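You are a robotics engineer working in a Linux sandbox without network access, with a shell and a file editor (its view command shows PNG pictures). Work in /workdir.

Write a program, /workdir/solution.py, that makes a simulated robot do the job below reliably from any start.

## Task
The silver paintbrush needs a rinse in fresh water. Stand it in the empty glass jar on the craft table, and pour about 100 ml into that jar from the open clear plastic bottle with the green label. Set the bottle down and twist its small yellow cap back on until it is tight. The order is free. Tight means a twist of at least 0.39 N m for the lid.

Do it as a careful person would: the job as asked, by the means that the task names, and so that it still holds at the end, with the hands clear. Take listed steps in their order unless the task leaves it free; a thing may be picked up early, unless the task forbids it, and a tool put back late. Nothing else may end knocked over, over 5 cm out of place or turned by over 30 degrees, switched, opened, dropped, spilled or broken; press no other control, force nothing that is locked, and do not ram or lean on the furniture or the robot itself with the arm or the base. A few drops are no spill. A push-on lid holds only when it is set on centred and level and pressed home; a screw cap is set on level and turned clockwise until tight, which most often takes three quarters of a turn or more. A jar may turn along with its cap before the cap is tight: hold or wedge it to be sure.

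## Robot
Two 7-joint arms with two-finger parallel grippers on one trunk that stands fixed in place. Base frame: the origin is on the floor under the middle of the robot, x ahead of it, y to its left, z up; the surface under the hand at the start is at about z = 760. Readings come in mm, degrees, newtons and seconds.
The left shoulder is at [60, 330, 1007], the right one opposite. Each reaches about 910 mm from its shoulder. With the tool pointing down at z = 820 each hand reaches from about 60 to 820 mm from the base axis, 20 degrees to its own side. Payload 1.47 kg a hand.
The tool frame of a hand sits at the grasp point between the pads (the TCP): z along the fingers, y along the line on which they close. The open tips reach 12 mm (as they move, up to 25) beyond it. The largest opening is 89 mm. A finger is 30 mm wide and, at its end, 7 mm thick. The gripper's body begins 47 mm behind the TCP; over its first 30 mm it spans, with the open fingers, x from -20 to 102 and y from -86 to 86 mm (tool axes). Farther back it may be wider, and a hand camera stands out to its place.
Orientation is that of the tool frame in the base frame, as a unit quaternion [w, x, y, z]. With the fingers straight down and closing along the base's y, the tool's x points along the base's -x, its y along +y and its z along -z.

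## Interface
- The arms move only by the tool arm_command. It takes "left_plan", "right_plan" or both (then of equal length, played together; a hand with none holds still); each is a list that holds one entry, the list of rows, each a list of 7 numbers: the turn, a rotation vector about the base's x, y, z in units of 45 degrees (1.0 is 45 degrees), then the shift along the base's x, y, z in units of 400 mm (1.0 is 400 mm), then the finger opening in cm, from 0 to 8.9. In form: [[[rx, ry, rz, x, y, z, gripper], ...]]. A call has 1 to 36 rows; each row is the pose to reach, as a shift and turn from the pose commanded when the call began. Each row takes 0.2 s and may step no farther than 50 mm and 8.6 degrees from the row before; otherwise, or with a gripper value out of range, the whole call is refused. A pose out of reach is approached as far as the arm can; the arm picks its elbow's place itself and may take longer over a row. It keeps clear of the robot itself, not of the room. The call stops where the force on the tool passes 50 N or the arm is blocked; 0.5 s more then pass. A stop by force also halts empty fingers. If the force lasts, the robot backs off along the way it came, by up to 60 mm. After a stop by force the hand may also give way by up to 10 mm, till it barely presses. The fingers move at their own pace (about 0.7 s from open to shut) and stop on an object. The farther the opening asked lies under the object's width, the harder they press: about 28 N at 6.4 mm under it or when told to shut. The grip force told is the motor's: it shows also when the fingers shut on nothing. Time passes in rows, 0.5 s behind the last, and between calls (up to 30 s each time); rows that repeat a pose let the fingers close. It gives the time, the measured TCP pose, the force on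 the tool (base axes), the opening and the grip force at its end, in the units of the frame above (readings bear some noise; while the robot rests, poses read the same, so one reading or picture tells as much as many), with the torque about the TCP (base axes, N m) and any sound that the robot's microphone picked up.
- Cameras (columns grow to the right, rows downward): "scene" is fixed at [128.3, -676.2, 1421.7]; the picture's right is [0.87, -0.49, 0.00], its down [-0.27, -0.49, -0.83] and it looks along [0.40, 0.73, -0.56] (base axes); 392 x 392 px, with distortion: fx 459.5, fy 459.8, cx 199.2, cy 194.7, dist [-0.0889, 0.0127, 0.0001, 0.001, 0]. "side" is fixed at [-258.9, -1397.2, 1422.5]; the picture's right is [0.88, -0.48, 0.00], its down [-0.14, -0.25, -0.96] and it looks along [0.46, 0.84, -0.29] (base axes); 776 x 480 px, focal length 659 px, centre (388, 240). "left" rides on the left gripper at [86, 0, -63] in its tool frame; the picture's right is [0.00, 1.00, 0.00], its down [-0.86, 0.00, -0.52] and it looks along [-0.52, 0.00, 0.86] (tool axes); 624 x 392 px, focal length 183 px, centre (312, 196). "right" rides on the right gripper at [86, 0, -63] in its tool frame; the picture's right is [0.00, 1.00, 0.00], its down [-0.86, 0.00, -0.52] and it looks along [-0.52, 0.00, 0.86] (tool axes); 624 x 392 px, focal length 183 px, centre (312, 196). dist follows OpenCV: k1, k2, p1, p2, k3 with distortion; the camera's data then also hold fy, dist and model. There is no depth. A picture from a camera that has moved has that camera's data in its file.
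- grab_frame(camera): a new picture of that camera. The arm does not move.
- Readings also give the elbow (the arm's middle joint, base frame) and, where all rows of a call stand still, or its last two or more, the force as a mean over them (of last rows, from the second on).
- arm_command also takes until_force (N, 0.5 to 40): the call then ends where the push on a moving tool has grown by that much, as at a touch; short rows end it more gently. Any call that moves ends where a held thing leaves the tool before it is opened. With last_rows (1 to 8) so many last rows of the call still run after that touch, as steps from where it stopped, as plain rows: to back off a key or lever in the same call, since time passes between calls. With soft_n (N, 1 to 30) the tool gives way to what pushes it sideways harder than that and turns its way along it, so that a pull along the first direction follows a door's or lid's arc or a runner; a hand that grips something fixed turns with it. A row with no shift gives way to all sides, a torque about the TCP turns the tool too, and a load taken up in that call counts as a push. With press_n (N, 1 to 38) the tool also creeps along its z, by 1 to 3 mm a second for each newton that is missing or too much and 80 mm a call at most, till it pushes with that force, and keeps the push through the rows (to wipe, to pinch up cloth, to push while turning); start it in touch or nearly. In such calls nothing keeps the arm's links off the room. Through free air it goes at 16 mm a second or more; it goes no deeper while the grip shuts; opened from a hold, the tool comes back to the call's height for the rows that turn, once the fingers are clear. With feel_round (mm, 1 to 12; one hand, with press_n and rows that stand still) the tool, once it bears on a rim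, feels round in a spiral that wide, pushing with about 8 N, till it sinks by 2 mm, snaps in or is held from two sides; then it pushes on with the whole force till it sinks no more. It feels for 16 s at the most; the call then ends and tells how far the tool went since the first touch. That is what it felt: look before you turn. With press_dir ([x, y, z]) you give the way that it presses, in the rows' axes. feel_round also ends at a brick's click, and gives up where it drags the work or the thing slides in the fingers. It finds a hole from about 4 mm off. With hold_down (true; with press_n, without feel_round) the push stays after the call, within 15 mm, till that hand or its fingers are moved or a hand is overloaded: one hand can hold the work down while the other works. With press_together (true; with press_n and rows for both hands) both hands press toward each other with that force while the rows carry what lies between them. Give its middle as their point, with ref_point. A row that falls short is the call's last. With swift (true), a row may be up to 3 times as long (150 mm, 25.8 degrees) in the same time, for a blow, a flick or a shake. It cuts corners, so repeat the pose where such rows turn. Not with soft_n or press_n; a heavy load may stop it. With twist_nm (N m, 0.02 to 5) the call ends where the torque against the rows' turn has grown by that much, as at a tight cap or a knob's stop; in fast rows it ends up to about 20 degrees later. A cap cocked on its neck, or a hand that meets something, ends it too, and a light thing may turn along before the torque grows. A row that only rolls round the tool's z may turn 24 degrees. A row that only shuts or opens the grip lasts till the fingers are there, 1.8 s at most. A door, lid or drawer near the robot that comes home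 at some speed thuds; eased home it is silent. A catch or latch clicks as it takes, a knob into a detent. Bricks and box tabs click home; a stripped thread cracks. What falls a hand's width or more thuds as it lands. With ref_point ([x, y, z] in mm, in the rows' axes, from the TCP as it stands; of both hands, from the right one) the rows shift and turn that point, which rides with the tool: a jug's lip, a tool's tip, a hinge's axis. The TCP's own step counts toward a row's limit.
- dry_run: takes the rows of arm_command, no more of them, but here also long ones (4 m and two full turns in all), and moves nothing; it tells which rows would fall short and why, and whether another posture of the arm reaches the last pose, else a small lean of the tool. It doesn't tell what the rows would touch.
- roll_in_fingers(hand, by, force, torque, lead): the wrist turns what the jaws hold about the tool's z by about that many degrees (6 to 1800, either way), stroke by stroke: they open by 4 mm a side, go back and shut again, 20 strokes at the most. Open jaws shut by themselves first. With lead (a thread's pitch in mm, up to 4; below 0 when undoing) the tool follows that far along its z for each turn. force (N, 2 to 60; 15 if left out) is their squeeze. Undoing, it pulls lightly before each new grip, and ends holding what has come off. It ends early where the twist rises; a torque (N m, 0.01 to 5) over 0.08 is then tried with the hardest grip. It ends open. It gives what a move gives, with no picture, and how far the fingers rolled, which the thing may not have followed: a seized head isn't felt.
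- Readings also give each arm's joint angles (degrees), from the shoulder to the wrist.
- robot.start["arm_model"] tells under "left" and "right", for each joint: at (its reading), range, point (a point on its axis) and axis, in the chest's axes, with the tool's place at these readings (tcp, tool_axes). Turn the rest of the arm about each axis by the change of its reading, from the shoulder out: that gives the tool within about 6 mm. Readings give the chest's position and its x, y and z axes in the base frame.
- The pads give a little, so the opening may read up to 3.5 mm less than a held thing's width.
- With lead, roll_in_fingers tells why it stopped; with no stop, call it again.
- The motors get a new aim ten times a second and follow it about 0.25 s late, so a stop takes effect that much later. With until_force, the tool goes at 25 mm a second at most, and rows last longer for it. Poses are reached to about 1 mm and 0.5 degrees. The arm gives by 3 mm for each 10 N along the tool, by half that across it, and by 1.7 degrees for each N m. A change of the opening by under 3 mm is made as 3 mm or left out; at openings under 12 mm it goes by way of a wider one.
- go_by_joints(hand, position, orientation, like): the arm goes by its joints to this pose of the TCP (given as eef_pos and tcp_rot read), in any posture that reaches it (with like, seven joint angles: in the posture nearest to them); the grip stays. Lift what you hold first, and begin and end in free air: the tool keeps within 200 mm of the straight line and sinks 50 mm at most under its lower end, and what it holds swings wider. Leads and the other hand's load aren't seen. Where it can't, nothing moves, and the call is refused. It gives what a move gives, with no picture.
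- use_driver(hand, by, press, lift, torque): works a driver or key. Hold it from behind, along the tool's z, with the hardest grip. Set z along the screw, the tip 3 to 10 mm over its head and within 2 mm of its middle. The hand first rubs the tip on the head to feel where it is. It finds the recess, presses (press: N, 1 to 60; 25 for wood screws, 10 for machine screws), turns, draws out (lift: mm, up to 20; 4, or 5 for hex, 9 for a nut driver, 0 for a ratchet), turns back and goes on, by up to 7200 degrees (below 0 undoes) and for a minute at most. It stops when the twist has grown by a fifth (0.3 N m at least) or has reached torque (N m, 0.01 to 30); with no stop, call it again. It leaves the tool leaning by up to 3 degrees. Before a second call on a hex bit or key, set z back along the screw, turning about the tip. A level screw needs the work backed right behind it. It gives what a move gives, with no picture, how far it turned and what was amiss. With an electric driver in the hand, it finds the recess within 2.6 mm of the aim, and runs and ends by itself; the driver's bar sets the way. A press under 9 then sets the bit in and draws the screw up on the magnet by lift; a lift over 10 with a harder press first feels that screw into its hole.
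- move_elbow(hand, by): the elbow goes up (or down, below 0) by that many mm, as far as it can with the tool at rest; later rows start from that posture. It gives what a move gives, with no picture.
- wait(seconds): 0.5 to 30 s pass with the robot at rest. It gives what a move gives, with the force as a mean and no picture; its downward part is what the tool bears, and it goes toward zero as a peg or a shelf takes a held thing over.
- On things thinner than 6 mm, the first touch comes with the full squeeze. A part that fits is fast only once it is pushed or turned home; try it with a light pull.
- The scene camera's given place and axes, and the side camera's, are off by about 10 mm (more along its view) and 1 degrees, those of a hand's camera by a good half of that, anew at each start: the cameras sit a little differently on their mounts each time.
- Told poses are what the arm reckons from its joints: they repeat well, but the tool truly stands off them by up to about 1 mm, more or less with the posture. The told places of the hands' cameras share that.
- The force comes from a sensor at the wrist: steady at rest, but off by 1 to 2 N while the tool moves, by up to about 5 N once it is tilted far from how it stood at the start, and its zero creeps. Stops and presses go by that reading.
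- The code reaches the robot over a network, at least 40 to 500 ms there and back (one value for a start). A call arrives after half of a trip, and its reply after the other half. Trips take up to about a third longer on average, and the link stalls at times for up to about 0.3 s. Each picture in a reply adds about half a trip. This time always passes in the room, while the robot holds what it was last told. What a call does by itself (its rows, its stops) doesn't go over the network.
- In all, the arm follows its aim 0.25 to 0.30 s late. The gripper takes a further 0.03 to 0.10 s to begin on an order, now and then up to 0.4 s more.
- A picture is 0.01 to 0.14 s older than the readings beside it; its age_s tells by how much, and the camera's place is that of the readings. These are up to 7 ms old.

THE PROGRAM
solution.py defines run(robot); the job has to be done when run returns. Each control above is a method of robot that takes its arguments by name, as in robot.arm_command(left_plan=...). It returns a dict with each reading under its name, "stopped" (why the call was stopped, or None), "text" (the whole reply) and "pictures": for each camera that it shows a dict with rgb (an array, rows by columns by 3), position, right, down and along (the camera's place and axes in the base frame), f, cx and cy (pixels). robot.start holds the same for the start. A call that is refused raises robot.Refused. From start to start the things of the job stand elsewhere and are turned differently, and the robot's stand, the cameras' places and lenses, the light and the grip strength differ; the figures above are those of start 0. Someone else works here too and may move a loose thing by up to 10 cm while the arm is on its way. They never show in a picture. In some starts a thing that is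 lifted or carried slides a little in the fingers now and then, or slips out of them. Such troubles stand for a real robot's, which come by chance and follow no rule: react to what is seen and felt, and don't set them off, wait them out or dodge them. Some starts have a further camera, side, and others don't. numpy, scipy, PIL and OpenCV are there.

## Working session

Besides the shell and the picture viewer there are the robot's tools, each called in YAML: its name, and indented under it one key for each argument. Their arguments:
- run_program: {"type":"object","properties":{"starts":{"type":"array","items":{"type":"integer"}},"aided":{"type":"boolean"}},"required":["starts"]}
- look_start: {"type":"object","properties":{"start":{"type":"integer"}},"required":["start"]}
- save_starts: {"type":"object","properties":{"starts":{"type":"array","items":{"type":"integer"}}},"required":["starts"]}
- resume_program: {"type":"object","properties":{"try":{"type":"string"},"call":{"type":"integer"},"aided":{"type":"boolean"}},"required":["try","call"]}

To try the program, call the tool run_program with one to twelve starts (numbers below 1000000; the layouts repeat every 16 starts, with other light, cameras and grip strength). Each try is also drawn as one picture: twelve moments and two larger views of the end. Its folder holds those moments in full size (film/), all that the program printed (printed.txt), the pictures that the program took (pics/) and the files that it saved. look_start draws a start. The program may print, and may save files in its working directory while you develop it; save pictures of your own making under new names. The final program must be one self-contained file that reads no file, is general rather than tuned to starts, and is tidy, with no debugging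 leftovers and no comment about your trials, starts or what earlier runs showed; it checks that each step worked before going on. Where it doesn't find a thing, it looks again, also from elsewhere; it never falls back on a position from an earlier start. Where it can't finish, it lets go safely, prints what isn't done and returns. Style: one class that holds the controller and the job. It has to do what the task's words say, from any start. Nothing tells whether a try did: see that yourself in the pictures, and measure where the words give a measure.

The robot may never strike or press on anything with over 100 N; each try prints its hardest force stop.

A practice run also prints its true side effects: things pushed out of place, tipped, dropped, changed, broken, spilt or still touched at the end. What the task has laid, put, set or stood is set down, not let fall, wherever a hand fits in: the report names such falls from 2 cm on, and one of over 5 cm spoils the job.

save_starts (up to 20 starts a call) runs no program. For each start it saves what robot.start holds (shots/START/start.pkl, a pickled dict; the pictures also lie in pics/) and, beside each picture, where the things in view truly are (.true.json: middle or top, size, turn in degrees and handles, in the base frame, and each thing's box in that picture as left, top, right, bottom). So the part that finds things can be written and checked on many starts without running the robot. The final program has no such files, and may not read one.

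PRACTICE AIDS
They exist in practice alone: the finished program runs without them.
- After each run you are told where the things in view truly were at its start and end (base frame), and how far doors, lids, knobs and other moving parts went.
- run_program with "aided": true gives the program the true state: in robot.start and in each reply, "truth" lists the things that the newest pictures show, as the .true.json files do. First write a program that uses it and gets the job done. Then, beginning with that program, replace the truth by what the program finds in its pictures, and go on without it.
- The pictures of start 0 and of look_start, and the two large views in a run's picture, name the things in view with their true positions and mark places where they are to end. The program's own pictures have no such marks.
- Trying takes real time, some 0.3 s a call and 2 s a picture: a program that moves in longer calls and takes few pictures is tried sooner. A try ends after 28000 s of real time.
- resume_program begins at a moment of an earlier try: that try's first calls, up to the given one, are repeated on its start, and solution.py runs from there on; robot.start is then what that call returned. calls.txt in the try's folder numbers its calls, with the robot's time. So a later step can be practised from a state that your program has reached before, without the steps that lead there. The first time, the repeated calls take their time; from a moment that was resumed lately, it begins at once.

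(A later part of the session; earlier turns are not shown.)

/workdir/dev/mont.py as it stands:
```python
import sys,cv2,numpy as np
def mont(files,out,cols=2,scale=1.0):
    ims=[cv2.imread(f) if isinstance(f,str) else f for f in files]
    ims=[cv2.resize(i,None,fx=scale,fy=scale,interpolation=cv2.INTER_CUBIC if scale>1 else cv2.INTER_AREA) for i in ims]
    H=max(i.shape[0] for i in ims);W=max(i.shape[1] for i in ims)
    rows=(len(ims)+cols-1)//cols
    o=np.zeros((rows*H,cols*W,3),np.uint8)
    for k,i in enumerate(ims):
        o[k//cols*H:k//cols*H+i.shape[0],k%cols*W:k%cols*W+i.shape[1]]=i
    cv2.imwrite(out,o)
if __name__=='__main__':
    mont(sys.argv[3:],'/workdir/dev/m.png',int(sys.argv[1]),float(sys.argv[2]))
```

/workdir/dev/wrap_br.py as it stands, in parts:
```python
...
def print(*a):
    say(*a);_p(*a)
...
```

```bash
cd /workdir; sed -n 700,1020p solution.py
```

```text
    def match_cap(self, view, places, margin):
        around = np.nan_to_num(self.read(view, "light", self.outline(view, places, 25, 0, CAP_HEIGHT)))
        return self.match_gold(view, places, margin, 0, CAP_HEIGHT - 1.2) / (1 + 3 * around.std(1))

    def match_capped(self, view, places, margin):
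        return self.match_gold(view, places, margin, COLLAR_HEIGHT - 2, LIP_HEIGHT + 5)

    def match_bottle(self, view, places, margin):
        """A thin yellow ring at the collar's height, best with a pale label below it."""
        circle = heading(np.arange(0, 360, 12))
        collar, *beside = (self.read(view, "yellow", places[:, None] + radius * circle + COLLAR_HEIGHT * UP)
                           for radius in (15, 19 + margin, 12 - margin))
        ring = np.nan_to_num(np.tanh((collar - np.maximum(*beside)) / 0.18)).mean(1)
        below, label, above = (self.read(view, "light", self.outline(view, places, 30, z, z)[:, 2:8])
                               for z in (50, 90, 128))
        pale = np.nan_to_num(np.clip((label - np.maximum(below, above)) / 0.12, -1, 1)).mean(1)
        return ring * (1 + 0.4 * np.maximum(pale, 0))

    def best_place(self, match, views, middle, reach, coarse):
        """The place on the table where a thing fits the views best, and how well it fits."""
        for step in (coarse, coarse / 3, 0.4):
            xs, ys = (np.arange(-half, half + 0.01, step) for half in np.broadcast_to(reach, 2))
            places = middle + np.stack(np.meshgrid(xs, ys, 0), -1).reshape(-1, 3)
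            fits = []
            for view in views:
                margin = max(0.7 * step, 1.2 * np.linalg.norm(middle - view["place"]) / view["f"])
                fits.append(np.concatenate([match(view, part, min(margin, 6))
                                            for part in np.array_split(places, len(places) // 5000 + 1)]))
            best = np.sum(np.maximum(fits, 0) ** (2 if step == coarse else 1), 0).argmax()
            middle, reach = places[best], 1.4 * step
        return middle, np.array(fits)[:, best]

    def match_brush(self, view, ends, alongs, margin):
        """A white ridge that starts as a point on a calm ground and thickens along its way.

        In bright light it stands out on one side only, against its shadow.
        """
        steps = np.r_[-14:0:4, 2:30:5, 35:141:7][:, None]
        points = ends[:, None] + steps * alongs[:, None]
        sideways = unit(np.cross(alongs, view["place"] - ends))[:, None]
        half = np.interp(steps, [0, 100], [1.3, 5.3])
        drops = [self.read(view, "white", points + side * np.maximum(half - margin, 0) * sideways)
                 - self.read(view, "white", points + side * (half + margin) * sideways)
                 for side in (1, -1)]
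        ridge = np.minimum(*drops) + 0.2 * np.clip(np.maximum(*drops), 0, 0.2)
        ridge = np.nan_to_num(np.tanh(ridge / 0.06))
        point = ridge[:, 4:10].mean(1) - np.maximum(ridge[:, :4], 0).mean(1) / 2
        ground = np.hstack([self.read(view, "plain", points[:, :12:2] + k * sideways)
                            for k in (-18, -9, 9, 18)])
        bare = np.nan_to_num(ground).mean(1) ** 2
        return np.sqrt(np.maximum(point, 0)) * ridge[:, 10:].mean(1) * (0.5 + 0.5 * bare)

    def best_brush(self, views, middle, reach, pitches):
        """The handle's end and the direction that fit the views best, and how well they fit."""
        def lying(end, yaw, pitch):
            return end, unit(heading(yaw) + np.tan(np.radians(pitch))[..., None] * UP)

        def fits(view, guesses):
            margin = 1.2 * np.linalg.norm(middle - view["place"]) / view["f"]
            parts = np.array_split(guesses, len(guesses) // 10000 + 1)
            return np.concatenate([self.match_brush(view, *lying(part[:, :3], *part[:, 3:].T), margin)
                                   for part in parts])

        view = views[-1]
        ridges = cv2.morphologyEx(gaussian_filter(view["white"], 0.6), cv2.MORPH_TOPHAT, np.ones((7, 7)))
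        pixels = np.argwhere((ridges > 0.03) & (gaussian_filter(view["plain"], 4) > 0.65))[:, ::-1]
        rays = np.c_[(pixels - view["centre"]) / view["f"], np.ones(len(pixels))] @ view["axes"]
        ends = view["place"] + rays * (TABLE + 2 - view["place"][2]) / np.minimum(rays[:, 2:], -0.01)
        ends = ends[np.all(np.abs(ends - middle)[:, :2] < reach, 1)]
        ends = ends[np.linalg.norm((ends - view["place"])[:, :2], axis=1) < BRUSH_SIGHT]
        ends = np.r_[ends[::len(ends) // 6000 + 1], [middle]]
        yaws = np.arange(0, 360, 4)
        guesses = np.c_[np.repeat(ends, len(yaws), 0), np.tile(yaws, len(ends))]
        guesses = np.c_[guesses, np.full(len(guesses), pitches[0])]
        leaders = guesses[np.argsort(fits(view, guesses))[-60 // len(pitches):]]
        for step in (1.5, 0.8, 0.4):
            grid = np.arange(-2, 2.1) * step
            guesses = np.array([
                [*best[:3] + 3 * a * heading(best[3]) + b * heading(best[3] + 90), best[3] + c, pitch]
                for best, a, b, c, pitch in product(leaders, grid, grid, np.r_[grid, grid / 2], pitches)])
            marks = np.array([fits(view, guesses) for view in views])
            leaders = guesses[[marks.sum(0).argmax()]]
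        return *lying(leaders[0, :3], *leaders[0, 3:]), marks[:, marks.sum(0).argmax()]

    def shows_bristles(self, view, end, along):
        """The handle's end is smooth, while two dark rings cross the ferrule behind the bristles."""
        sideways = unit(np.cross(along, view["place"] - end))
        line = end + np.arange(90)[:, None] * along
        white = np.nan_to_num(np.max([self.read(view, "white", line + k * sideways) for k in (-1, 0, 1)], 0))
        dips = grey_closing(white, 15) - white
        return min(dips[10:28].max(), dips[44:66].max()) > 0.055

    def handle_end(self, views, end, along, expected):
        """The handle's end and the brush's direction from there, given a match of either end."""
        known = self.bristles is not None and np.linalg.norm(end - self.bristles) < 30
        self.bristles = end if self.shows_bristles(views[-1], end, along) else None
        self.brush_views = (self.brush_views if expected else []) + views
        if known or self.bristles is not None:
            level = unit(along * [1, 1, 0])
            return end + BRUSH_LENGTH * level, -level
        if expected:
            _, along, _ = self.best_brush(self.brush_views, end, 10, np.arange(0, 17, 1.5))
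        return end, along

    def water_added(self, view, before, already):
        """The ml that came into the jar between two views from one place, or 0 if none shows.

        Water lights up the near wall a little, from the former level to the present one. Above
        that band, as far as the far wall, its surface is dark or mirrors bright lights.
        """
        toward = view["place"] - self.at["jar"]
        arc = heading(np.degrees(np.arctan2(toward[1], toward[0])) + np.arange(-54, 55, 3))
        heights = np.arange(-6, 85, 0.25)
        wall = self.at["jar"] + JAR_RADIUS * arc + heights[:, None, None] * UP
        rays = wall - view["place"]
        across = -2 * JAR_RADIUS * np.sum(rays * arc, -1) / np.sum(rays[..., :2] ** 2, -1)
        far_heights = np.maximum(heights[:, None] + across * rays[..., 2], heights[0])
        pixels = project(view, wall)
        now, then = (sample(gaussian_filter(one["light"], 0.6), pixels) for one in (view, before))
        ground = np.percentile(then[(heights > 10) & (heights < 45)], 30)
        mirrored = (then > ground + 0.25) & (now - then < np.median(now - then) - 0.1)
        change = now - np.where(mirrored, ground, then)
        change -= np.percentile(change, 35)
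        band = np.interp(change, [0.05, 0.13, 0.36, 0.5], [-1, 1, 1, 0])
        surface = np.interp(change, [-0.12, -0.04, 0.04, 0.12, 0.36, 0.5], [0.5, -0.1, -0.1, 0.3, 0.3, 1.2])
        behind = np.histogram(far_heights, np.r_[heights, JAR_HEIGHT], weights=surface)[0]
        lit = np.cumsum(band.sum(1))
        level_fits = lit + np.cumsum(behind - surface.sum(1))
        former = np.abs(heights - JAR_FLOOR - already / ML_PER_MM + 1.5) < 4.5
        low = np.argmin(np.where(former, lit, np.inf))
        return max(ML_PER_MM * (heights[low + level_fits[low:].argmax()] - heights[low]) - 4, 0)

    def shows_open_side(self, view):
        """A cap that lies open side up has a bright rim round a dark inside."""
        rim, inside = (self.read(view, "light", self.at["cap"] + CAP_HEIGHT * UP
                                 + radius * heading(np.arange(0, 360, 15))) for radius in (14.5, 8))
        return np.median(rim) - np.median(inside) > 0.15

    def match_collar(self, view, hand):
        """Shifts (tool frame) by which the held bottle's collar may have crept, and how well each fits."""
        place, tool = self.pose(hand)
        up, ahead = unit(np.array([[1, 0, -DIP], [DIP, 0, 1]]))
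        creeps = np.array(list(product(np.arange(-75, 7, 1.5), np.arange(-33, 19, 1.5)))) @ [up, ahead]
        circle = heading(np.arange(0, 360, 15))[:, :2] @ [ahead, [0, 1, 0]]
        middles = (COLLAR_HEIGHT - GRIP_HEIGHT) * up - GRIP_DEPTH * ahead + creeps
        ring = place + (middles[:, None] + 15 * circle) @ tool.T
        sideways = unit(np.cross(np.cross(up, circle) @ tool.T, ring - view["place"]))
        collar, *beside = (self.read(view, "yellow", ring + k * sideways) for k in (0, 7, -7))
        return creeps, np.nan_to_num(np.tanh((collar - np.mean(beside, 0)) / 0.5)).mean(1)

    def check_bottle(self, hand):
        """The collar comes into the hand's own picture only once the bottle has slid down."""
        creeps, fits = self.match_collar(self.look(hand), hand)
        if fits[creeps[:, 0] < -MOST_CREEP].max() > 0.3 or self.width(hand) < 55:
            raise RuntimeError("the bottle has slid in the fingers")

    def follow_collar(self, view, hand):
        """Note from the other hand's view how far the collar of the held bottle has crept."""
        creeps, fits = self.match_collar(view, hand)
        creep = creeps[fits.argmax()]
        rival = fits[np.linalg.norm(creeps - creep, axis=1) > 15].max()
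        if fits.max() > max(0.27, 1.4 * rival) and np.linalg.norm(creep - self.creep) > 6:
            if creep[0] < -MOST_CREEP - 10:
                raise RuntimeError("the bottle has slid in the fingers")
            self.creep = creep

    def brush_stands(self, view, before):
        """Tell whether a slim thing that leans from floor to rim has come into the jar."""
        change = dict(view, white=view["white"] - before["white"])
        out, fits = heading(np.arange(0, 360, 3))[:, None], []
        for foot, rim in product((-38, -34, -30), (28, 32, 36)):
            along = unit((rim - foot) * out + (JAR_HEIGHT - JAR_FLOOR) * UP)
            line = self.at["jar"] + foot * out + JAR_FLOOR * UP + np.arange(50, 191, 5)[:, None] * along
            sideways = 9 * unit(np.cross(along, view["place"] - line))
            on, *off = (self.read(change, "white", line + k * sideways) for k in (0, 1, -1))
            ridge = np.maximum(on - np.maximum(*off), np.minimum(*off) - on)
            fits.append(np.nan_to_num(np.tanh(ridge / 0.06)).mean(1).max())
        return max(fits) > 0.55

    def cap_sits_on_neck(self, view):
        return self.best_place(self.match_capped, [view], self.at["bottle"], 6, 4)[1][0] > 0.45

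    def locate(self, name, views, near):
        """Look for a thing near its last place or all over the table; tell whether it was seen.

        A faint match counts where the thing was expected; elsewhere it leaves the place in doubt.
        """
        middle, reach = (self.at[name], 125) if near else (TABLE_MIDDLE, TABLE_REACH)
        kind = "capped" if name == "bottle" and self.capped else name
        faint, clear, step = FITS[kind]
        if name == "brush":
            place, along, fits = self.best_brush(views, middle, reach, [5])
        else:
            place, fits = self.best_place(getattr(self, "match_" + kind), views, middle, reach, step)
        expected = near and np.linalg.norm(place - middle) < LEEWAY[name]
        if fits.max() < (faint if expected else clear):
            self.unsure.add(name)
            return False
        if name == "brush":
            place, self.brush_along = self.handle_end(views, place, along, expected)
        self.at[name] = place
        self.unsure.discard(name)
        return True

    def survey(self, name):
        """Views from the lookouts, beginning near a thing's last place, and then from beside them."""
        last = self.at.get(name, TABLE_MIDDLE)
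        remote = np.linalg.norm(LOOKOUTS - last[:2], axis=1)
        remote += self.dice.uniform(0, 150 * self.variety, len(LOOKOUTS))
        spots = LOOKOUTS[remote.argsort()]
        for spot in np.r_[spots, spots + self.dice.uniform(-50, 50, spots.shape)]:
            hand = "left" if spot[1] > 0 else "right"
            hand = OTHER[hand] if hand in self.exits else hand
            options = [{"way": [(np.r_[spot, TABLE + 310], self.leaning(180 + swing, 0))] * 2,
                        "cost": abs(swing) / 20} for swing in range(-60, 61, 30)]
            plans = self.plan(hand, options, OPEN, [])
            if plans:
                self.enter(plans)
                view = self.look(hand)
                self.park(hand)
                yield view

    def find(self, *names):
        """Look all over the table for the things whose places are in doubt."""
        for name in [name for name in names if name in self.unsure]:
            for view in self.survey(name):
                if name == "cap" and self.cap_sits_on_neck(view):
                    self.capped = True
                    break
                if self.locate(name, [view], False):
                    if name == "cap":
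                        self.cap_flipped = self.shows_open_side(view)
                    break
            else:
                if name == "bottle" and self.capped:
                    self.capped, self.turned = False, 0.0
                    self.unsure.add("cap")
                    raise RuntimeError("the bottle is not seen with its cap on")
                raise LookupError(f"the {name} is nowhere to be seen")

    def confirm(self, hand, name):
        """Look at a thing once more and refine its place, which must still suit the plan."""
        view, before = self.look(hand), self.at[name]
        if not self.locate(name, [view], True):
            self.poor_spots.append(view["place"])
            raise RuntimeError(f"the {name} is not seen where it was")
        if np.linalg.norm(self.at[name] - before) >= LEEWAY[name]:
            raise RuntimeError(f"the {name} is not where it was")
        if name == "cap" and np.linalg.norm(view["place"] - before) < 240:
            expected, self.cap_flipped = self.cap_flipped, self.shows_open_side(view)
            if self.cap_flipped != expected:
                raise RuntimeError("the cap lies the other way up")
        return view

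    # ---------------------------------------------------------------- handling

    def note_exit(self, hand, opening, out=None, thing=None):
        """Remember how a hand gets clear: it opens, then takes a way out or just backs off and up."""
        self.exits.pop(hand, None)
        self.exits[hand] = {"opening": opening, "out": out, "thing": thing, "carried": []}

    def put_back(self, hand, way):
        """Take what a hand carries back by the way it came, and lower it until it stands."""
        hold, *onward = way["carried"]
        self.move(hand, onward[::-1], step=25, swing=5)
        if way["thing"] == "bottle" and onward:
            with suppress(LookupError, RuntimeError):
                self.find("jar")
            for plan in self.set_down_plans(hand)[:1]:
                _, above, hold, *way["out"] = plan["way"]
                self.move(hand, [above], step=25, swing=5)
                self.at["bottle"] = plan["spot"]
        self.touch(hand, hold[0] - 10 * UP, 4)

    def withdraw(self, hand):
        """Put back what the hand still carries, let go, glance back and park."""
        way = self.exits[hand]
        if way["carried"]:
            self.put_back(hand, way)
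        del self.exits[hand]
        self.grip(hand, way["opening"])
        height = max(290, self.aim[hand][0][2] - TABLE + 100)
        self.move(hand, way["out"] or self.from_above(*self.aim[hand], height)[1::-1], step=20)
        if way["carried"] or way["thing"] in self.unsure:
            self.locate(way["thing"], [self.look(hand)], True)
        self.park(hand)
        self.grip(hand, OPEN)

    def withdraw_all(self):
        for hand in list(self.exits)[::-1]:
            with suppress(self.robot.Refused):
                self.withdraw(hand)
        for hand in SIDE:
            self.park(hand)

    def take(self, name, plans, opening, widths, eye=None):
        """Grip a thing, looking at it twice on the way there; return the plan that was followed."""
        plan = self.enter(plans)
        hand = plan["hand"]
        way = [self.aim[hand]]
        self.note_exit(hand, opening, way[::-1])
        self.confirm(eye or hand, name)
        self.grip(hand, opening)
        for pose in plan["approach"]()[1:-1]:
            self.descend(hand, pose)
            way.append(pose)
            self.note_exit(hand, opening, way[::-1])
        self.confirm(eye or hand, name)
        hold = plan["approach"]()[-1]
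        self.move(hand, [hold], step=5, until_force=6)
        if np.linalg.norm(self.aim[hand][0] - hold[0]) > 5:
            self.poor_spots.append(hold[0] + hold[1] @ MOUNT)
            raise RuntimeError(f"the fingers did not get round the {name}")
        if not widths[0] < self.grip(hand, 0) < widths[1]:
            raise RuntimeError(f"the fingers missed the {name}")
        return plan

    def holds(self, hand, name):
        return self.width(hand) > {"bottle": 20, "cap": 27, "brush": 3}[name]

    def check_hold(self, hand, name):
```

```bash
cd /workdir; sed -n 1020,1333p solution.py
```

```text
    def check_hold(self, hand, name):
        if not self.holds(hand, name):
            self.note_exit(hand, self.exits[hand]["opening"])
            self.unsure.add(name)
            raise RuntimeError(f"the {name} has slipped out")

    def carry(self, hand, name, poses, step=30):
        """Move a gripped thing, remembering the way back."""
        self.exits[hand]["thing"] = name
        for pose in poses:
            self.exits[hand]["carried"].append(self.aim[hand])
            try:
                self.go(hand, [pose], step=step, swing=6)
            finally:
                self.check_hold(hand, name)

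    def watch_jar(self, work, things):
        """Bring the free hand's camera beside the jar; return that hand and its view."""
        hand = OTHER[work["hand"]]
        above, post = self.enter(self.watch_plans(work, things))["way"]
        self.note_exit(hand, OPEN, [above], "jar")
        self.confirm(hand, "jar")
        self.descend(hand, post)
        return hand, self.confirm(hand, "jar")

    # ---------------------------------------------------------------- the water

    def weigh(self, hand, pose):
        """What the hand bears, in ml. The sensor's zero shifts with the tilt, so it goes to one pose."""
        back = self.aim[hand]
        self.go(hand, [pose], step=15, swing=5)
        load = -ML_PER_NEWTON * self.call("wait", seconds=4)[hand + "_wrist_force"][2]
        self.go(hand, [back], step=5, swing=2)
        return load

    def dose(self, hand, watcher, pose_at):
        """Tip the bottle little by little while the other hand's camera watches the level.

        If the bottle grows much lighter and still no level shows, its weight is the gauge.
        """
        full = self.weigh(hand, pose_at(POUR_READY))
        before, already = self.confirm(watcher, "jar"), self.poured
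        tilt, readings, forces = POUR_READY, [(self.now["t"], already)], []

        def gauge():
            view = self.look(watcher)
            place, fits = self.best_place(self.match_jar, [view], self.at["jar"], 16, 4)
            if fits[0] < 0.25 or np.linalg.norm(place - self.at["jar"]) > LEEWAY["jar"]:
                self.unsure.add("jar")
                raise RuntimeError("the jar has moved")
            self.follow_collar(view, hand)
            forces.append(self.now[hand + "_wrist_force"][2])
            added = self.water_added(view, before, already)
            if not added and ML_PER_NEWTON * (np.mean(forces[-3:]) - np.mean(forces[:6])) > WEIGHABLE:
                lost = full - self.weigh(hand, pose_at(POUR_READY))
                added = lost if lost > WEIGHABLE else 0
            if added:
                self.poured = already + added
            readings.append((self.now["t"], self.poured))
            since, earlier = readings[-3:][0]
            return max(self.poured - earlier, 0) / max(self.now["t"] - since, 1)

        rate = 0
        try:
            while self.poured < 0.92 * DOSE:
                while self.poured + 1.2 * rate < DOSE - 3:
                    if tilt > 104:
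                        raise LookupError("no more water comes out of the bottle")
                    flowing = self.poured > already + 10
                    if not flowing:
                        tilt += 3 if tilt < 72 else 1.5
                    elif rate < 4:
                        tilt += np.interp(self.poured / DOSE, [0.4, 0.8], [0.7, 0.25])
                    self.go(hand, [pose_at(tilt)] * (2 if flowing else 7))
                    rate = gauge()
                self.go(hand, [pose_at(tilt - 10)] * 12, swing=5)
                gauge()
                tilt, rate = tilt - 1.5, 0
        finally:
            self.move(hand, [pose_at(max(tilt - 10, POUR_READY)), pose_at(POUR_READY)], step=15, swing=5)

    def pour(self):
        if self.poured > 0.85 * DOSE:
            return
        self.find("bottle", "jar")
        self.creep = np.zeros(3)
        plan = self.take("bottle", self.pour_plans(), OPEN, (55, 65))
        hand, pose_at = plan["hand"], partial(self.pour_pose, plan["angle"])

        def bring(poses):
            self.carry(hand, "bottle", poses, step=22)
            self.check_bottle(hand)

        bring([self.shifted(hand, LIFT * UP)])
        bring([pose_at(0)])
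        watcher, _ = self.watch_jar(plan, ["jar"])
        bring([pose_at(tilt) for tilt in (0, 12, 25, 37, 45, POUR_READY)])
        self.dose(hand, watcher, pose_at)

    # ---------------------------------------------------------------- the cap

    def shift_bottle(self, shift):
        plan = self.take("bottle", self.shift_plans(shift), OPEN, (55, 65))
        hand = plan["hand"]
        self.carry(hand, "bottle", [self.shifted(hand, 8 * UP), self.shifted(hand, 8 * UP + shift)], step=5)
        self.touch(hand, self.aim[hand][0] - 25 * UP, 4)
        self.note_exit(hand, OPEN, plan["way"][-2:])
        self.at["bottle"] = self.at["bottle"] + shift
        self.bumps.clear()

    def fetch_cap(self, goal, hands):
        """Pick the cap up and hold it with its underside at the goal."""
        plans = self.cap_plans(goal, hands)
        offsets = [self.at["bottle"] - self.at[name] for name in ("cap", "jar")]
        nearest = min(offsets, key=np.linalg.norm)
        if np.linalg.norm(nearest) < 130 and all(plan["room"] < 5 for plan in plans):
            self.shift_bottle(35 * unit(nearest))
            raise RuntimeError("the bottle stands in the way")
        plan = self.take("cap", plans, 50, (28, 35))
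        hand = plan["hand"]
        hold, tool = self.aim[hand]
        self.carry(hand, "cap", [(hold + 20 * UP, tool), *plan["way"][3:]], step=45)
        return plan

    def make_room_for_cap(self):
        """Move the cap to where a hand has room to tip it over."""
        here, costs = self.at["cap"], []
        spots = [np.array([x, y, TABLE]) for x in (300, 360, 420) for y in range(-240, 301, 60)]
        for spot in spots:
            self.at["cap"] = spot
            costs.append(self.least_cost(self.flip_plans()) + np.linalg.norm(spot - here) / 100)
        self.at["cap"] = here
        spot = spots[np.argmin(costs)]
        in_the_way = any(np.linalg.norm(np.cross(self.at[name] - here, unit(spot - here))) < 110
                         and 0 < (self.at[name] - here) @ (spot - here) for name in SOLIDS)
        plan = self.fetch_cap(spot + (240 if in_the_way else 30) * UP, SIDE)
        hand = plan["hand"]
        self.carry(hand, "cap", [self.cap_grip(spot + 20 * UP, plan["angle"], plan["lean"])])
        self.touch(hand, self.aim[hand][0] - 35 * UP, 3)
        self.note_exit(hand, 50)
        self.at["cap"] = spot

    def tip_cap(self):
        """Turn the cap closed side up: a quarter turn onto its edge, a new grip and another."""
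        plans = self.flip_plans()
        if self.least_cost(plans) > 4 + self.variety:
            return self.make_room_for_cap()
        plan = self.take("cap", plans, 50, (28, 35))
        hand, angle = plan["hand"], plan["angle"]
        self.note_exit(hand, 50)
        self.unsure.add("cap")
        for upright in (False, True):
            poses = self.quarter_turn(angle, upright)
            if upright:
                near, hold = self.from_above(*poses[0], 0)[1:]
                self.go(hand, [self.shifted(hand, 35 * UP)], step=10)
                self.go(hand, [(near[0] + 10 * UP, near[1])], step=15, swing=6)
                self.move(hand, [near, hold], step=4, until_force=4)
                self.grip(hand, 0)
                self.check_hold(hand, "cap")
            self.move(hand, poses[1:-1], step=15, swing=6)
            self.move(hand, poses[-1:], step=2, swing=2, until_force=3)
            self.check_hold(hand, "cap")
            self.grip(hand, 50)

    def right_cap(self):
        """See to it that the cap lies closed side up."""
        for _ in range(4):
            self.find("cap")
            if self.capped or not self.cap_flipped:
                return
            self.tip_cap()
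            self.withdraw_all()
        raise RuntimeError("the cap could not be turned over")

    def seat_cap(self, plan):
        """Set the cap on the neck. It is on once it sits well below its height on the lip."""
        hand = plan["hand"]
        self.confirm(hand, "bottle")
        place, tool = self.over_neck(plan["angle"], plan["lean"], 8)
        heights = []
        for spot in (place + 5 * heading(plan["angle"]), place):
            self.carry(hand, "cap", [(np.r_[self.aim[hand][0][:2], spot[2]], tool), (spot, tool)], step=10)
            self.move(hand, [(spot - 30 * UP, tool)], step=1.5, until_force=3)
            self.check_hold(hand, "cap")
            heights.append(self.pose(hand)[0][2])
        if heights[0] - heights[1] < 4.5:
            rows = {hand + "_plan": [self.rows(hand, [self.aim[hand]] * 3, self.aim[hand])]}
            self.call("arm_command", **rows, press_n=9, feel_round=5, press_dir=[0, 0, -1])
            self.aim[hand] = self.pose(hand)
        if not 4.5 <= heights[0] - self.pose(hand)[0][2] < 12:
            self.exits[hand]["carried"].append((place, tool))
            raise RuntimeError("the cap did not sink onto the neck")
        self.capped = True
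        self.note_exit(hand, 50)
        self.grip(hand, 50)
        self.move(hand, self.from_above(*self.aim[hand], 340)[1::-1], step=20)

    def roll_cap(self, hand, angle):
        """Screw the cap down, or up by an angle below zero; return why the turning stopped."""
        reply = self.call("roll_in_fingers", hand=hand, by=angle, force=20, torque=TIGHT,
                          lead=3 if angle > 0 else -3)
        self.aim[hand], self.opening[hand] = self.pose(hand), self.width(hand)
        self.turned += reply["fingers rolled"]
        return reply["stopped"] or ""

    def tighten(self, hand):
        plan = self.enter(self.twist_plans(hand))
        self.note_exit(hand, 50, plan["way"][:1])
        self.confirm(hand, "bottle")
        self.grip(hand, 50)
        self.descend(hand, plan["approach"]()[1])
        self.confirm(hand, "bottle")
        hold = plan["approach"]()[2]
        self.note_exit(hand, 50)
        self.move(hand, [hold], step=5, until_force=4)
        if np.linalg.norm(self.aim[hand][0] - hold[0]) > 3:
            raise RuntimeError("the fingers did not get round the cap")
        why = self.roll_cap(hand, 720)
        slipped_at = re.search(r"about ([\d.]+) N m", why)
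        twist = TIGHT if "torque asked for" in why else float(slipped_at[1]) if slipped_at else 0
        if twist < 0.85 * TIGHT or self.width(hand) < 42:
            raise RuntimeError(f"the cap did not come tight: {why}")
        if self.turned < 140:
            self.roll_cap(hand, -self.turned - 30)
            self.turned = 0.0
            raise RuntimeError("the cap jammed before it was screwed down")

    def close_bottle(self):
        self.find("bottle", "jar")
        if not self.capped:
            self.right_cap()
        twists = [plan for hand in SIDE for plan in self.twist_plans(hand)[:1]
                  if self.hold_plans(OTHER[hand], plan)]
        if self.capped:
            plan = self.enter(twists)
            self.note_exit(plan["hand"], OPEN, plan["way"][:1])
        else:
            goal = self.at["bottle"] + (LIP_HEIGHT + 40) * UP
            plan = self.fetch_cap(goal, [twist["hand"] for twist in twists])
        hand = plan["hand"]
        twist = next(twist for twist in twists if twist["hand"] == hand)
        self.take("bottle", self.hold_plans(OTHER[hand], twist), OPEN, (55, 65), eye=hand)
        if not self.capped:
            self.seat_cap(plan)
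        self.tighten(hand)

    # ---------------------------------------------------------------- the brush

    def stand_brush(self):
        self.unsure.add("brush")
        self.find("bottle", "jar", "brush")
        plans = self.watchable(self.brush_plans("left") + self.brush_plans("right"), list(SOLIDS))
        plan = self.take("brush", plans, 30, (3, 14))
        hand = plan["hand"]
        way = partial(self.stand_way, *self.brush_in(self.aim[hand]), plan["angle"])
        self.carry(hand, "brush", self.exits[hand]["out"] + way()[:1], step=35)
        watcher, before = self.watch_jar(plan, list(SOLIDS))
        self.carry(hand, "brush", way()[1:2], step=25)
        self.confirm(watcher, "jar")
        over, inside, down, *out = way()[1:]
        self.carry(hand, "brush", [over])
        self.exits[hand]["carried"].append(over)
        for _ in range(3):
            self.move(hand, [inside, down], step=4, swing=2, until_force=3)
            arrived = np.linalg.norm(self.aim[hand][0] - down[0]) < 40
            if arrived or not self.holds(hand, "brush"):
                break
        if self.holds(hand, "brush"):
            if not arrived:
                raise RuntimeError("the brush did not go into the jar")
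            self.confirm(watcher, "jar")
        self.note_exit(hand, 30, out if arrived else None)
        self.withdraw(hand)
        if not self.brush_stands(self.confirm(watcher, "jar"), before):
            raise RuntimeError("the brush is not seen in the jar")

    # ---------------------------------------------------------------- the job

    def attempt(self, step):
        """Try a step again and again, by other ways each time; return what kept it from working."""
        for count in range(ATTEMPTS):
            self.variety = 0.4 * min(count, 4)
            try:
                return step()
            except LookupError as lack:
                return str(lack)
            except (RuntimeError, ValueError, self.robot.Refused) as setback:
                trouble = str(setback)
            finally:
                self.withdraw_all()
        return trouble

    def run(self):
        views = []
        for hand in SIDE:
            picture = self.robot.start["pictures"][hand]
            self.calibrate(hand, picture)
            views.append(self.view(hand, picture))
        for name in ("jar", "bottle", "cap"):
            self.locate(name, views, False)
        for hand in SIDE:
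            self.note_exit(hand, OPEN, [self.aim[hand]])
        self.withdraw_all()
        for step, goal in ((self.pour, "pouring 100 ml into the jar"),
                           (self.close_bottle, "screwing the cap on"),
                           (self.stand_brush, "standing the brush in the jar")):
            trouble = self.attempt(step)
            if trouble:
                print(f"Not done: {goal} ({trouble}).")


def run(robot):
    BrushRinser(robot).run()
```

```bash
cd /workdir/dev; python - <<'E'
import cv2,glob
from mont import mont
ims=[]
for n in (452,454,461):
    run=f'/workdir/runs/042_start{n}'
    fs=sorted(f for f in glob.glob(run+'/pics/*.png') if 'left' in f or 'right' in f)
    print(n,[f.split('/')[-1] for f in fs[-8:]])
    for f in (fs[-7],fs[-1]):
        im=cv2.imread(f);cv2.putText(im,f'{n} '+f.split('/')[-1],(4,16),0,0.6,(0,0,255),2);ims.append(im)
mont(ims,'m.png',2,1)
E
```

```text
452 ['185_left.png', '191_right.png', '196_right.png', '206_left.png', '208_left.png', '210_left.png', '214_left.png', '220_left.png']
454 ['189_left.png', '195_right.png', '200_right.png', '210_left.png', '212_left.png', '214_left.png', '218_left.png', '224_left.png']
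461 ['248_left.png', '253_right.png', '258_right.png', '268_left.png', '270_left.png', '272_left.png', '276_left.png', '282_left.png']
```

View /workdir/runs/042_start452/film.png

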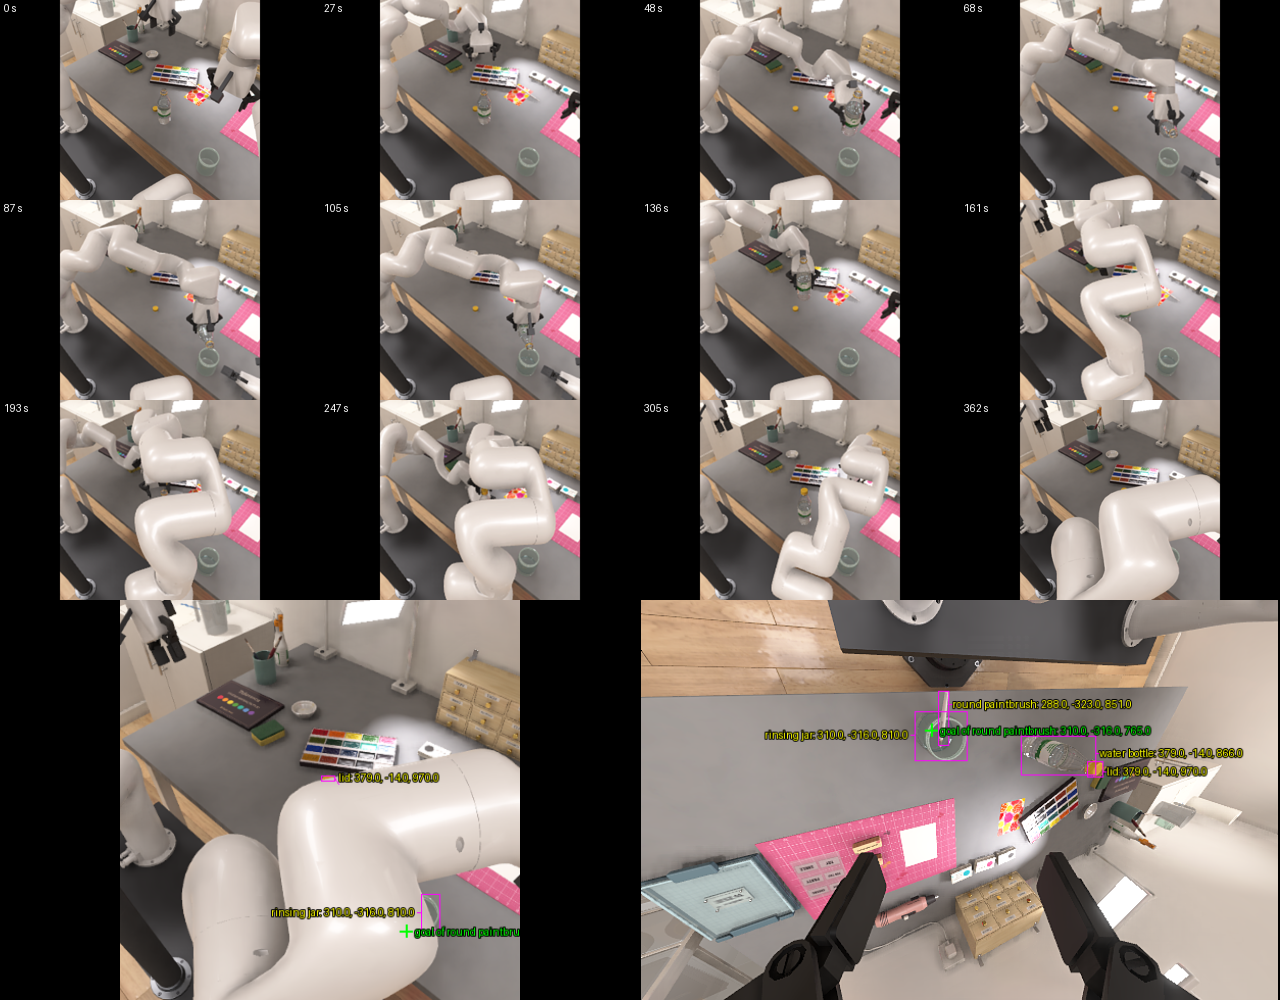

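```bash
cd /workdir; sed -n 112,175p runs/042_start451/calls.txt | awk '{printf "%s:%s ",$1,$4} END{print ""}'; ls runs/042_start451/pics | grep png | tail -30 | tr '\n' ' '; cat dev/off.py; cat dev/fv.py; cat dev/mk.sh; cat dev/wrap_br.py; grep -l "cap has slipped" runs/*/printed.txt | wc -l; ls runs | wc -l
```

```text
112:grab_frame 113:go_by_joints 114:dry_run 115:arm_command 116:go_by_joints 117:dry_run 118:grab_frame 119:arm_command 120:arm_command 121:grab_frame 122:arm_command 123:arm_command 124:arm_command 125:arm_command 126:arm_command 127:arm_command 128:arm_command 129:go_by_joints 130:dry_run 131:arm_command 132:go_by_joints 133:dry_run 134:grab_frame 135:go_by_joints 136:dry_run 137:go_by_joints 138:dry_run 139:grab_frame 140:go_by_joints 141:dry_run 142:go_by_joints 143:dry_run 144:grab_frame 145:go_by_joints 146:dry_run 147:go_by_joints 148:dry_run 149:grab_frame 150:go_by_joints 151:dry_run 152:go_by_joints 153:dry_run 154:grab_frame 155:go_by_joints 156:dry_run 157:go_by_joints 158:dry_run 159:grab_frame 160:go_by_joints 161:dry_run 162:go_by_joints 163:dry_run 164:grab_frame 165:go_by_joints 166:dry_run 167:go_by_joints 168:dry_run 169:grab_frame 170:go_by_joints 171:dry_run 172:go_by_joints 173:dry_run 174:grab_frame 175:go_by_joints 
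109_left.png 112_left.png 114_left.png 116_left.png 118_left.png 135_right.png 142_left.png 146_left.png 160_left.png 165_right.png 171_left.png 176_right.png 181_left.png 187_right.png 192_right.png 197_left.png 203_right.png 208_left.png 214_left.png 219_left.png 224_right.png 229_right.png 235_left.png 241_right.png 245_right.png 255_left.png 258_left.png 260_left.png 263_left.png 269_left.png import pickle,glob,json,os,numpy as np,cv2,time
from mont import mont
src=''.join(open(f'/workdir/dev/{n}.py').read() for n in ('core','cam','see') if os.path.exists(f'/workdir/dev/{n}.py'))
exec(compile(src,'src','exec'))
np.set_printoptions(precision=2,suppress=True,linewidth=200)
NAMES={'rinsing jar':'jar','water bottle':'bottle','lid':'cap','round paintbrush':'brush'}
_st=pickle.load(open('/workdir/shots/0/start.pkl','rb'))
class Fake:
    def __init__(s,start): s.start=start
def cached(j,key,pics):
    f='/workdir/dev/cal/'+key+'.npy';os.makedirs('/workdir/dev/cal',exist_ok=True)
    if os.path.exists(f): j.mount_error=dict(zip(SIDE,np.load(f)))
    else:
        for h in SIDE:j.calibrate(h,pics[h])
        np.save(f,[j.mount_error[h] for h in SIDE])
def from_run(run):
    L=pickle.load(open(f'/workdir/runs/{run}/log.pkl','rb'))
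    st=dict(L[0]['now'],arm_model=_st['arm_model'],pictures={l['cam']:l['pic'] for l in L[:2]})
    j=BrushRinser(Fake(st));cached(j,run,st['pictures']);return j,L
def from_shot(i):
    st=pickle.load(open(f'/workdir/shots/{i}/start.pkl','rb'));j=BrushRinser(Fake(st));cached(j,f'shot{i}',st['pictures'])
    T={}
    for f in glob.glob(f'/workdir/shots/{i}/pics/*.true.json'):
        for o in json.load(open(f))['things']:
            if o['name'] in NAMES:T[NAMES[o['name']]]=o
    return j,[dict(cam=h,tag='start',now=st,pic=st['pictures'][h],truth=T) for h in SIDE]
def V(j,l):
    j.now=l['now'];v=j.view(l['cam'],l['pic']);v['rgb']=l['pic']['rgb'];return v
def tp(l,k): return np.r_[l['truth'][k]['centre'][:2],760.]
def plane(v,o,u,w,ur,wr,s,im=None):
    U,W=np.meshgrid(np.arange(ur[0],ur[1],1/s),np.arange(wr[0],wr[1],1/s))
    m=project(v,np.asarray(o)+U[...,None]*np.asarray(u)+W[...,None]*np.asarray(w)).astype(np.float32)
    return cv2.remap(np.ascontiguousarray(v['rgb'][...,::-1]) if im is None else im,m[...,0],m[...,1],cv2.INTER_CUBIC)
def ring(c,r,z,n=72): return c+r*heading(np.arange(n)*360/n)+z*UP
def crop(v,pts,size=300,draw=(),pad=1.25,im=None):
    u=project(v,pts).reshape(-1,2);c=(u.min(0)+u.max(0))/2;h=max(np.ptp(u,axis=0).max()/2*pad,10);s=size/2/h
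    M=np.array([[s,0,size/2-s*c[0]],[0,s,size/2-s*c[1]]])
    o=cv2.warpAffine(np.ascontiguousarray(v['rgb'][...,::-1]) if im is None else im,M,(size,size),flags=cv2.INTER_CUBIC)
    for d in draw:
        for p in project(v,d).reshape(-1,2)@M[:,:2].T+M[:,2]:
            if np.abs(p).max()<5000:cv2.circle(o,(int(p[0]*16),int(p[1]*16)),12,(0,0,255),-1,16,4)
    return o
RUNS=[r for r in sorted(os.path.basename(os.path.dirname(f)) for f in glob.glob('/workdir/runs/*/log.pkl')) if r[:3]>='008']
import sys,glob,json,os,numpy as np,cv2
from off import *
from off import _st
def pic(f):
    d=json.load(open(f));d['rgb']=np.ascontiguousarray(cv2.imread(f[:-5]+'.png')[...,::-1]);return d
def job(run):
    P={h:pic(f'/workdir/runs/{run}/pics/000_{h}.json') for h in SIDE}
    j=BrushRinser(Fake(dict(_st,pictures=P)));cached(j,run,P);return j
def fview(j,run,name):
    h=name.split('_')[1];p=pic(f'/workdir/runs/{run}/pics/{name}.json');told=np.array([p['right'],p['down'],p['along']])
    j.now=dict(_st);j.now[h+'_eef_pos']=np.array(p['position'])-told.T@MOUNT_AXES@MOUNT
    v=j.view(h,p);v['rgb']=p['rgb'];return v
#!/bin/bash
cd /workdir/dev
if [ "$1" = final ]; then cat core.py cam.py see.py job.py > ../solution.py; else cat core.py cam.py see.py job.py ${1:-wrap_log.py} > ../solution.py; fi
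python -m py_compile ../solution.py && wc -l ../solution.py


import pickle, traceback, time
_f=open('out.txt','w');_p=print
def say(*a):
    _p(*a,file=_f);_f.flush()
def print(*a):
    say(*a);_p(*a)
np.set_printoptions(precision=1,suppress=True,linewidth=200)
NAMES={'rinsing jar':'jar','water bottle':'bottle','lid':'cap','round paintbrush':'brush'}
class Dev(BrushRinser):
    def __init__(s,robot):
        super().__init__(robot);s.log=[];s.T={};s.note(robot.start);s.n=0
        for c in SIDE: s.keep(c,robot.start['pictures'][c],'start',robot.start)
    def keep(s,c,pic,tag,r):
        s.log.append(dict(cam=c,tag=tag,now={k:v for k,v in s.now.items() if k not in('pictures','text','arm_model','truth')},pic=dict(pic),truth=dict(s.T),seen=r.get('truth'),at=dict(s.at)))
    def note(s,r):
        for o in r.get('truth') or []:
            if o['name'] in NAMES:
                k=NAMES[o['name']];p=s.T.get(k)
                if p is None or np.abs(np.subtract(p['centre'],o['centre'])).max()>1.5 or abs(p.get('tilt',0)-o.get('tilt',0))>1.5:
                    say('      T',k,o['centre'],'yaw',o.get('yaw'),'tilt',o.get('tilt'))
                s.T[k]=o
    def call(s,control,**a):
        try:r=super().call(control,**a)
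        except s.robot.Refused as e:
            say('REFUSED',control,e);raise
        s.n+=1
        hs=[h for h in SIDE if h+'_plan' in a or a.get('hand')==h]
        if control=='dry_run':
            if 'fall short' in r['text']:say(s.n,control,r['text'][:150])
        elif hs:
            h=hs[0];say(s.n,control[:3],h[0],r['t'],r[h+'_eef_pos'],'F',r[h+'_wrist_force'],'w',r[h+'_gripper_width'],(r['stopped'] or '')[:90],
                [x for x in r['text'].split('\n') if not x.startswith(('left','right','t:','chest','stopped','truth','head pan','stops so'))] or '')
        for x in r['text'].split('\n'):
            if 'leant' in x or 'blocked' in x:print('CONTACT',s.n,x[:100])
        s.note(r);return r
    def look(s,hand):
        r=s.call('grab_frame',camera=hand);tag=traceback.extract_stack()[-2].name+'<'+traceback.extract_stack()[-3].name
        s.keep(hand,r['pictures'][hand],tag,r);say('   LOOK',len(s.log)-1,hand,tag);return s.view(hand,r['pictures'][hand])
    def best_place(s,match,*a):
        p,f=super().best_place(match,*a);k=match.__name__[6:];t=s.T.get({'capped':'bottle'}.get(k,k))
        say('     fit',k,p[:2],np.round(f*100),'err',p[:2]-t['centre'][:2] if t else '');return p,f
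    def best_brush(s,*a):
        r=super().best_brush(*a);say('     fit brush',r[0],r[1]*100,r[2]*100);return r
    def water_added(s,*a):
        r=super().water_added(*a);say('     water',round(r,1));return r
    def follow_collar(s,*a):
        c=s.creep;super().follow_collar(*a)
        if c is not s.creep:print('creep',s.creep,s.now['t'])
    def set_down_plans(s,h):
        P=super().set_down_plans(h);w=P and P[0]['way']
        if not P or np.abs(w[0][1]-w[1][1]).max()>0.05 or np.linalg.norm(P[0]['spot']-s.at['bottle'])>1:print('set down',P and (round(P[0]['cost'],1),P[0]['spot'],round(np.degrees(Rotation.from_matrix(w[1][1]@w[0][1].T).as_rotvec()[2]))),s.unsure)
        return P
    def shows_open_side(s,*a):
        r=super().shows_open_side(*a);say('     open side',r);return r
    def weigh(s,*a):
        r=super().weigh(*a);print('load',round(r));return r
    def attempt(s,step):
        def logged():
            say('== STEP',step.__name__,s.now['t'])
            try:return step()
            except (RuntimeError,LookupError,s.robot.Refused) as e:
                print('!',step.__name__,s.n,s.now['t'],str(e)[:90],[f.name for f in traceback.extract_tb(e.__traceback__)][2:]);raise
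        return super().attempt(logged)
def run(robot):
    robot.start["pictures"]={h:robot.grab_frame(camera=h)["pictures"][h] for h in SIDE}
    j=Dev(robot);j.poured=100;j.capped=True;j.close_bottle=lambda:None
    try:j.run()
    except Exception:print(traceback.format_exc())
    print('poured',round(j.poured),'t',j.now['t'],'calls',j.n,'looks',len(j.log))
    pickle.dump(j.log,open('log.pkl','wb'))
1
221
```

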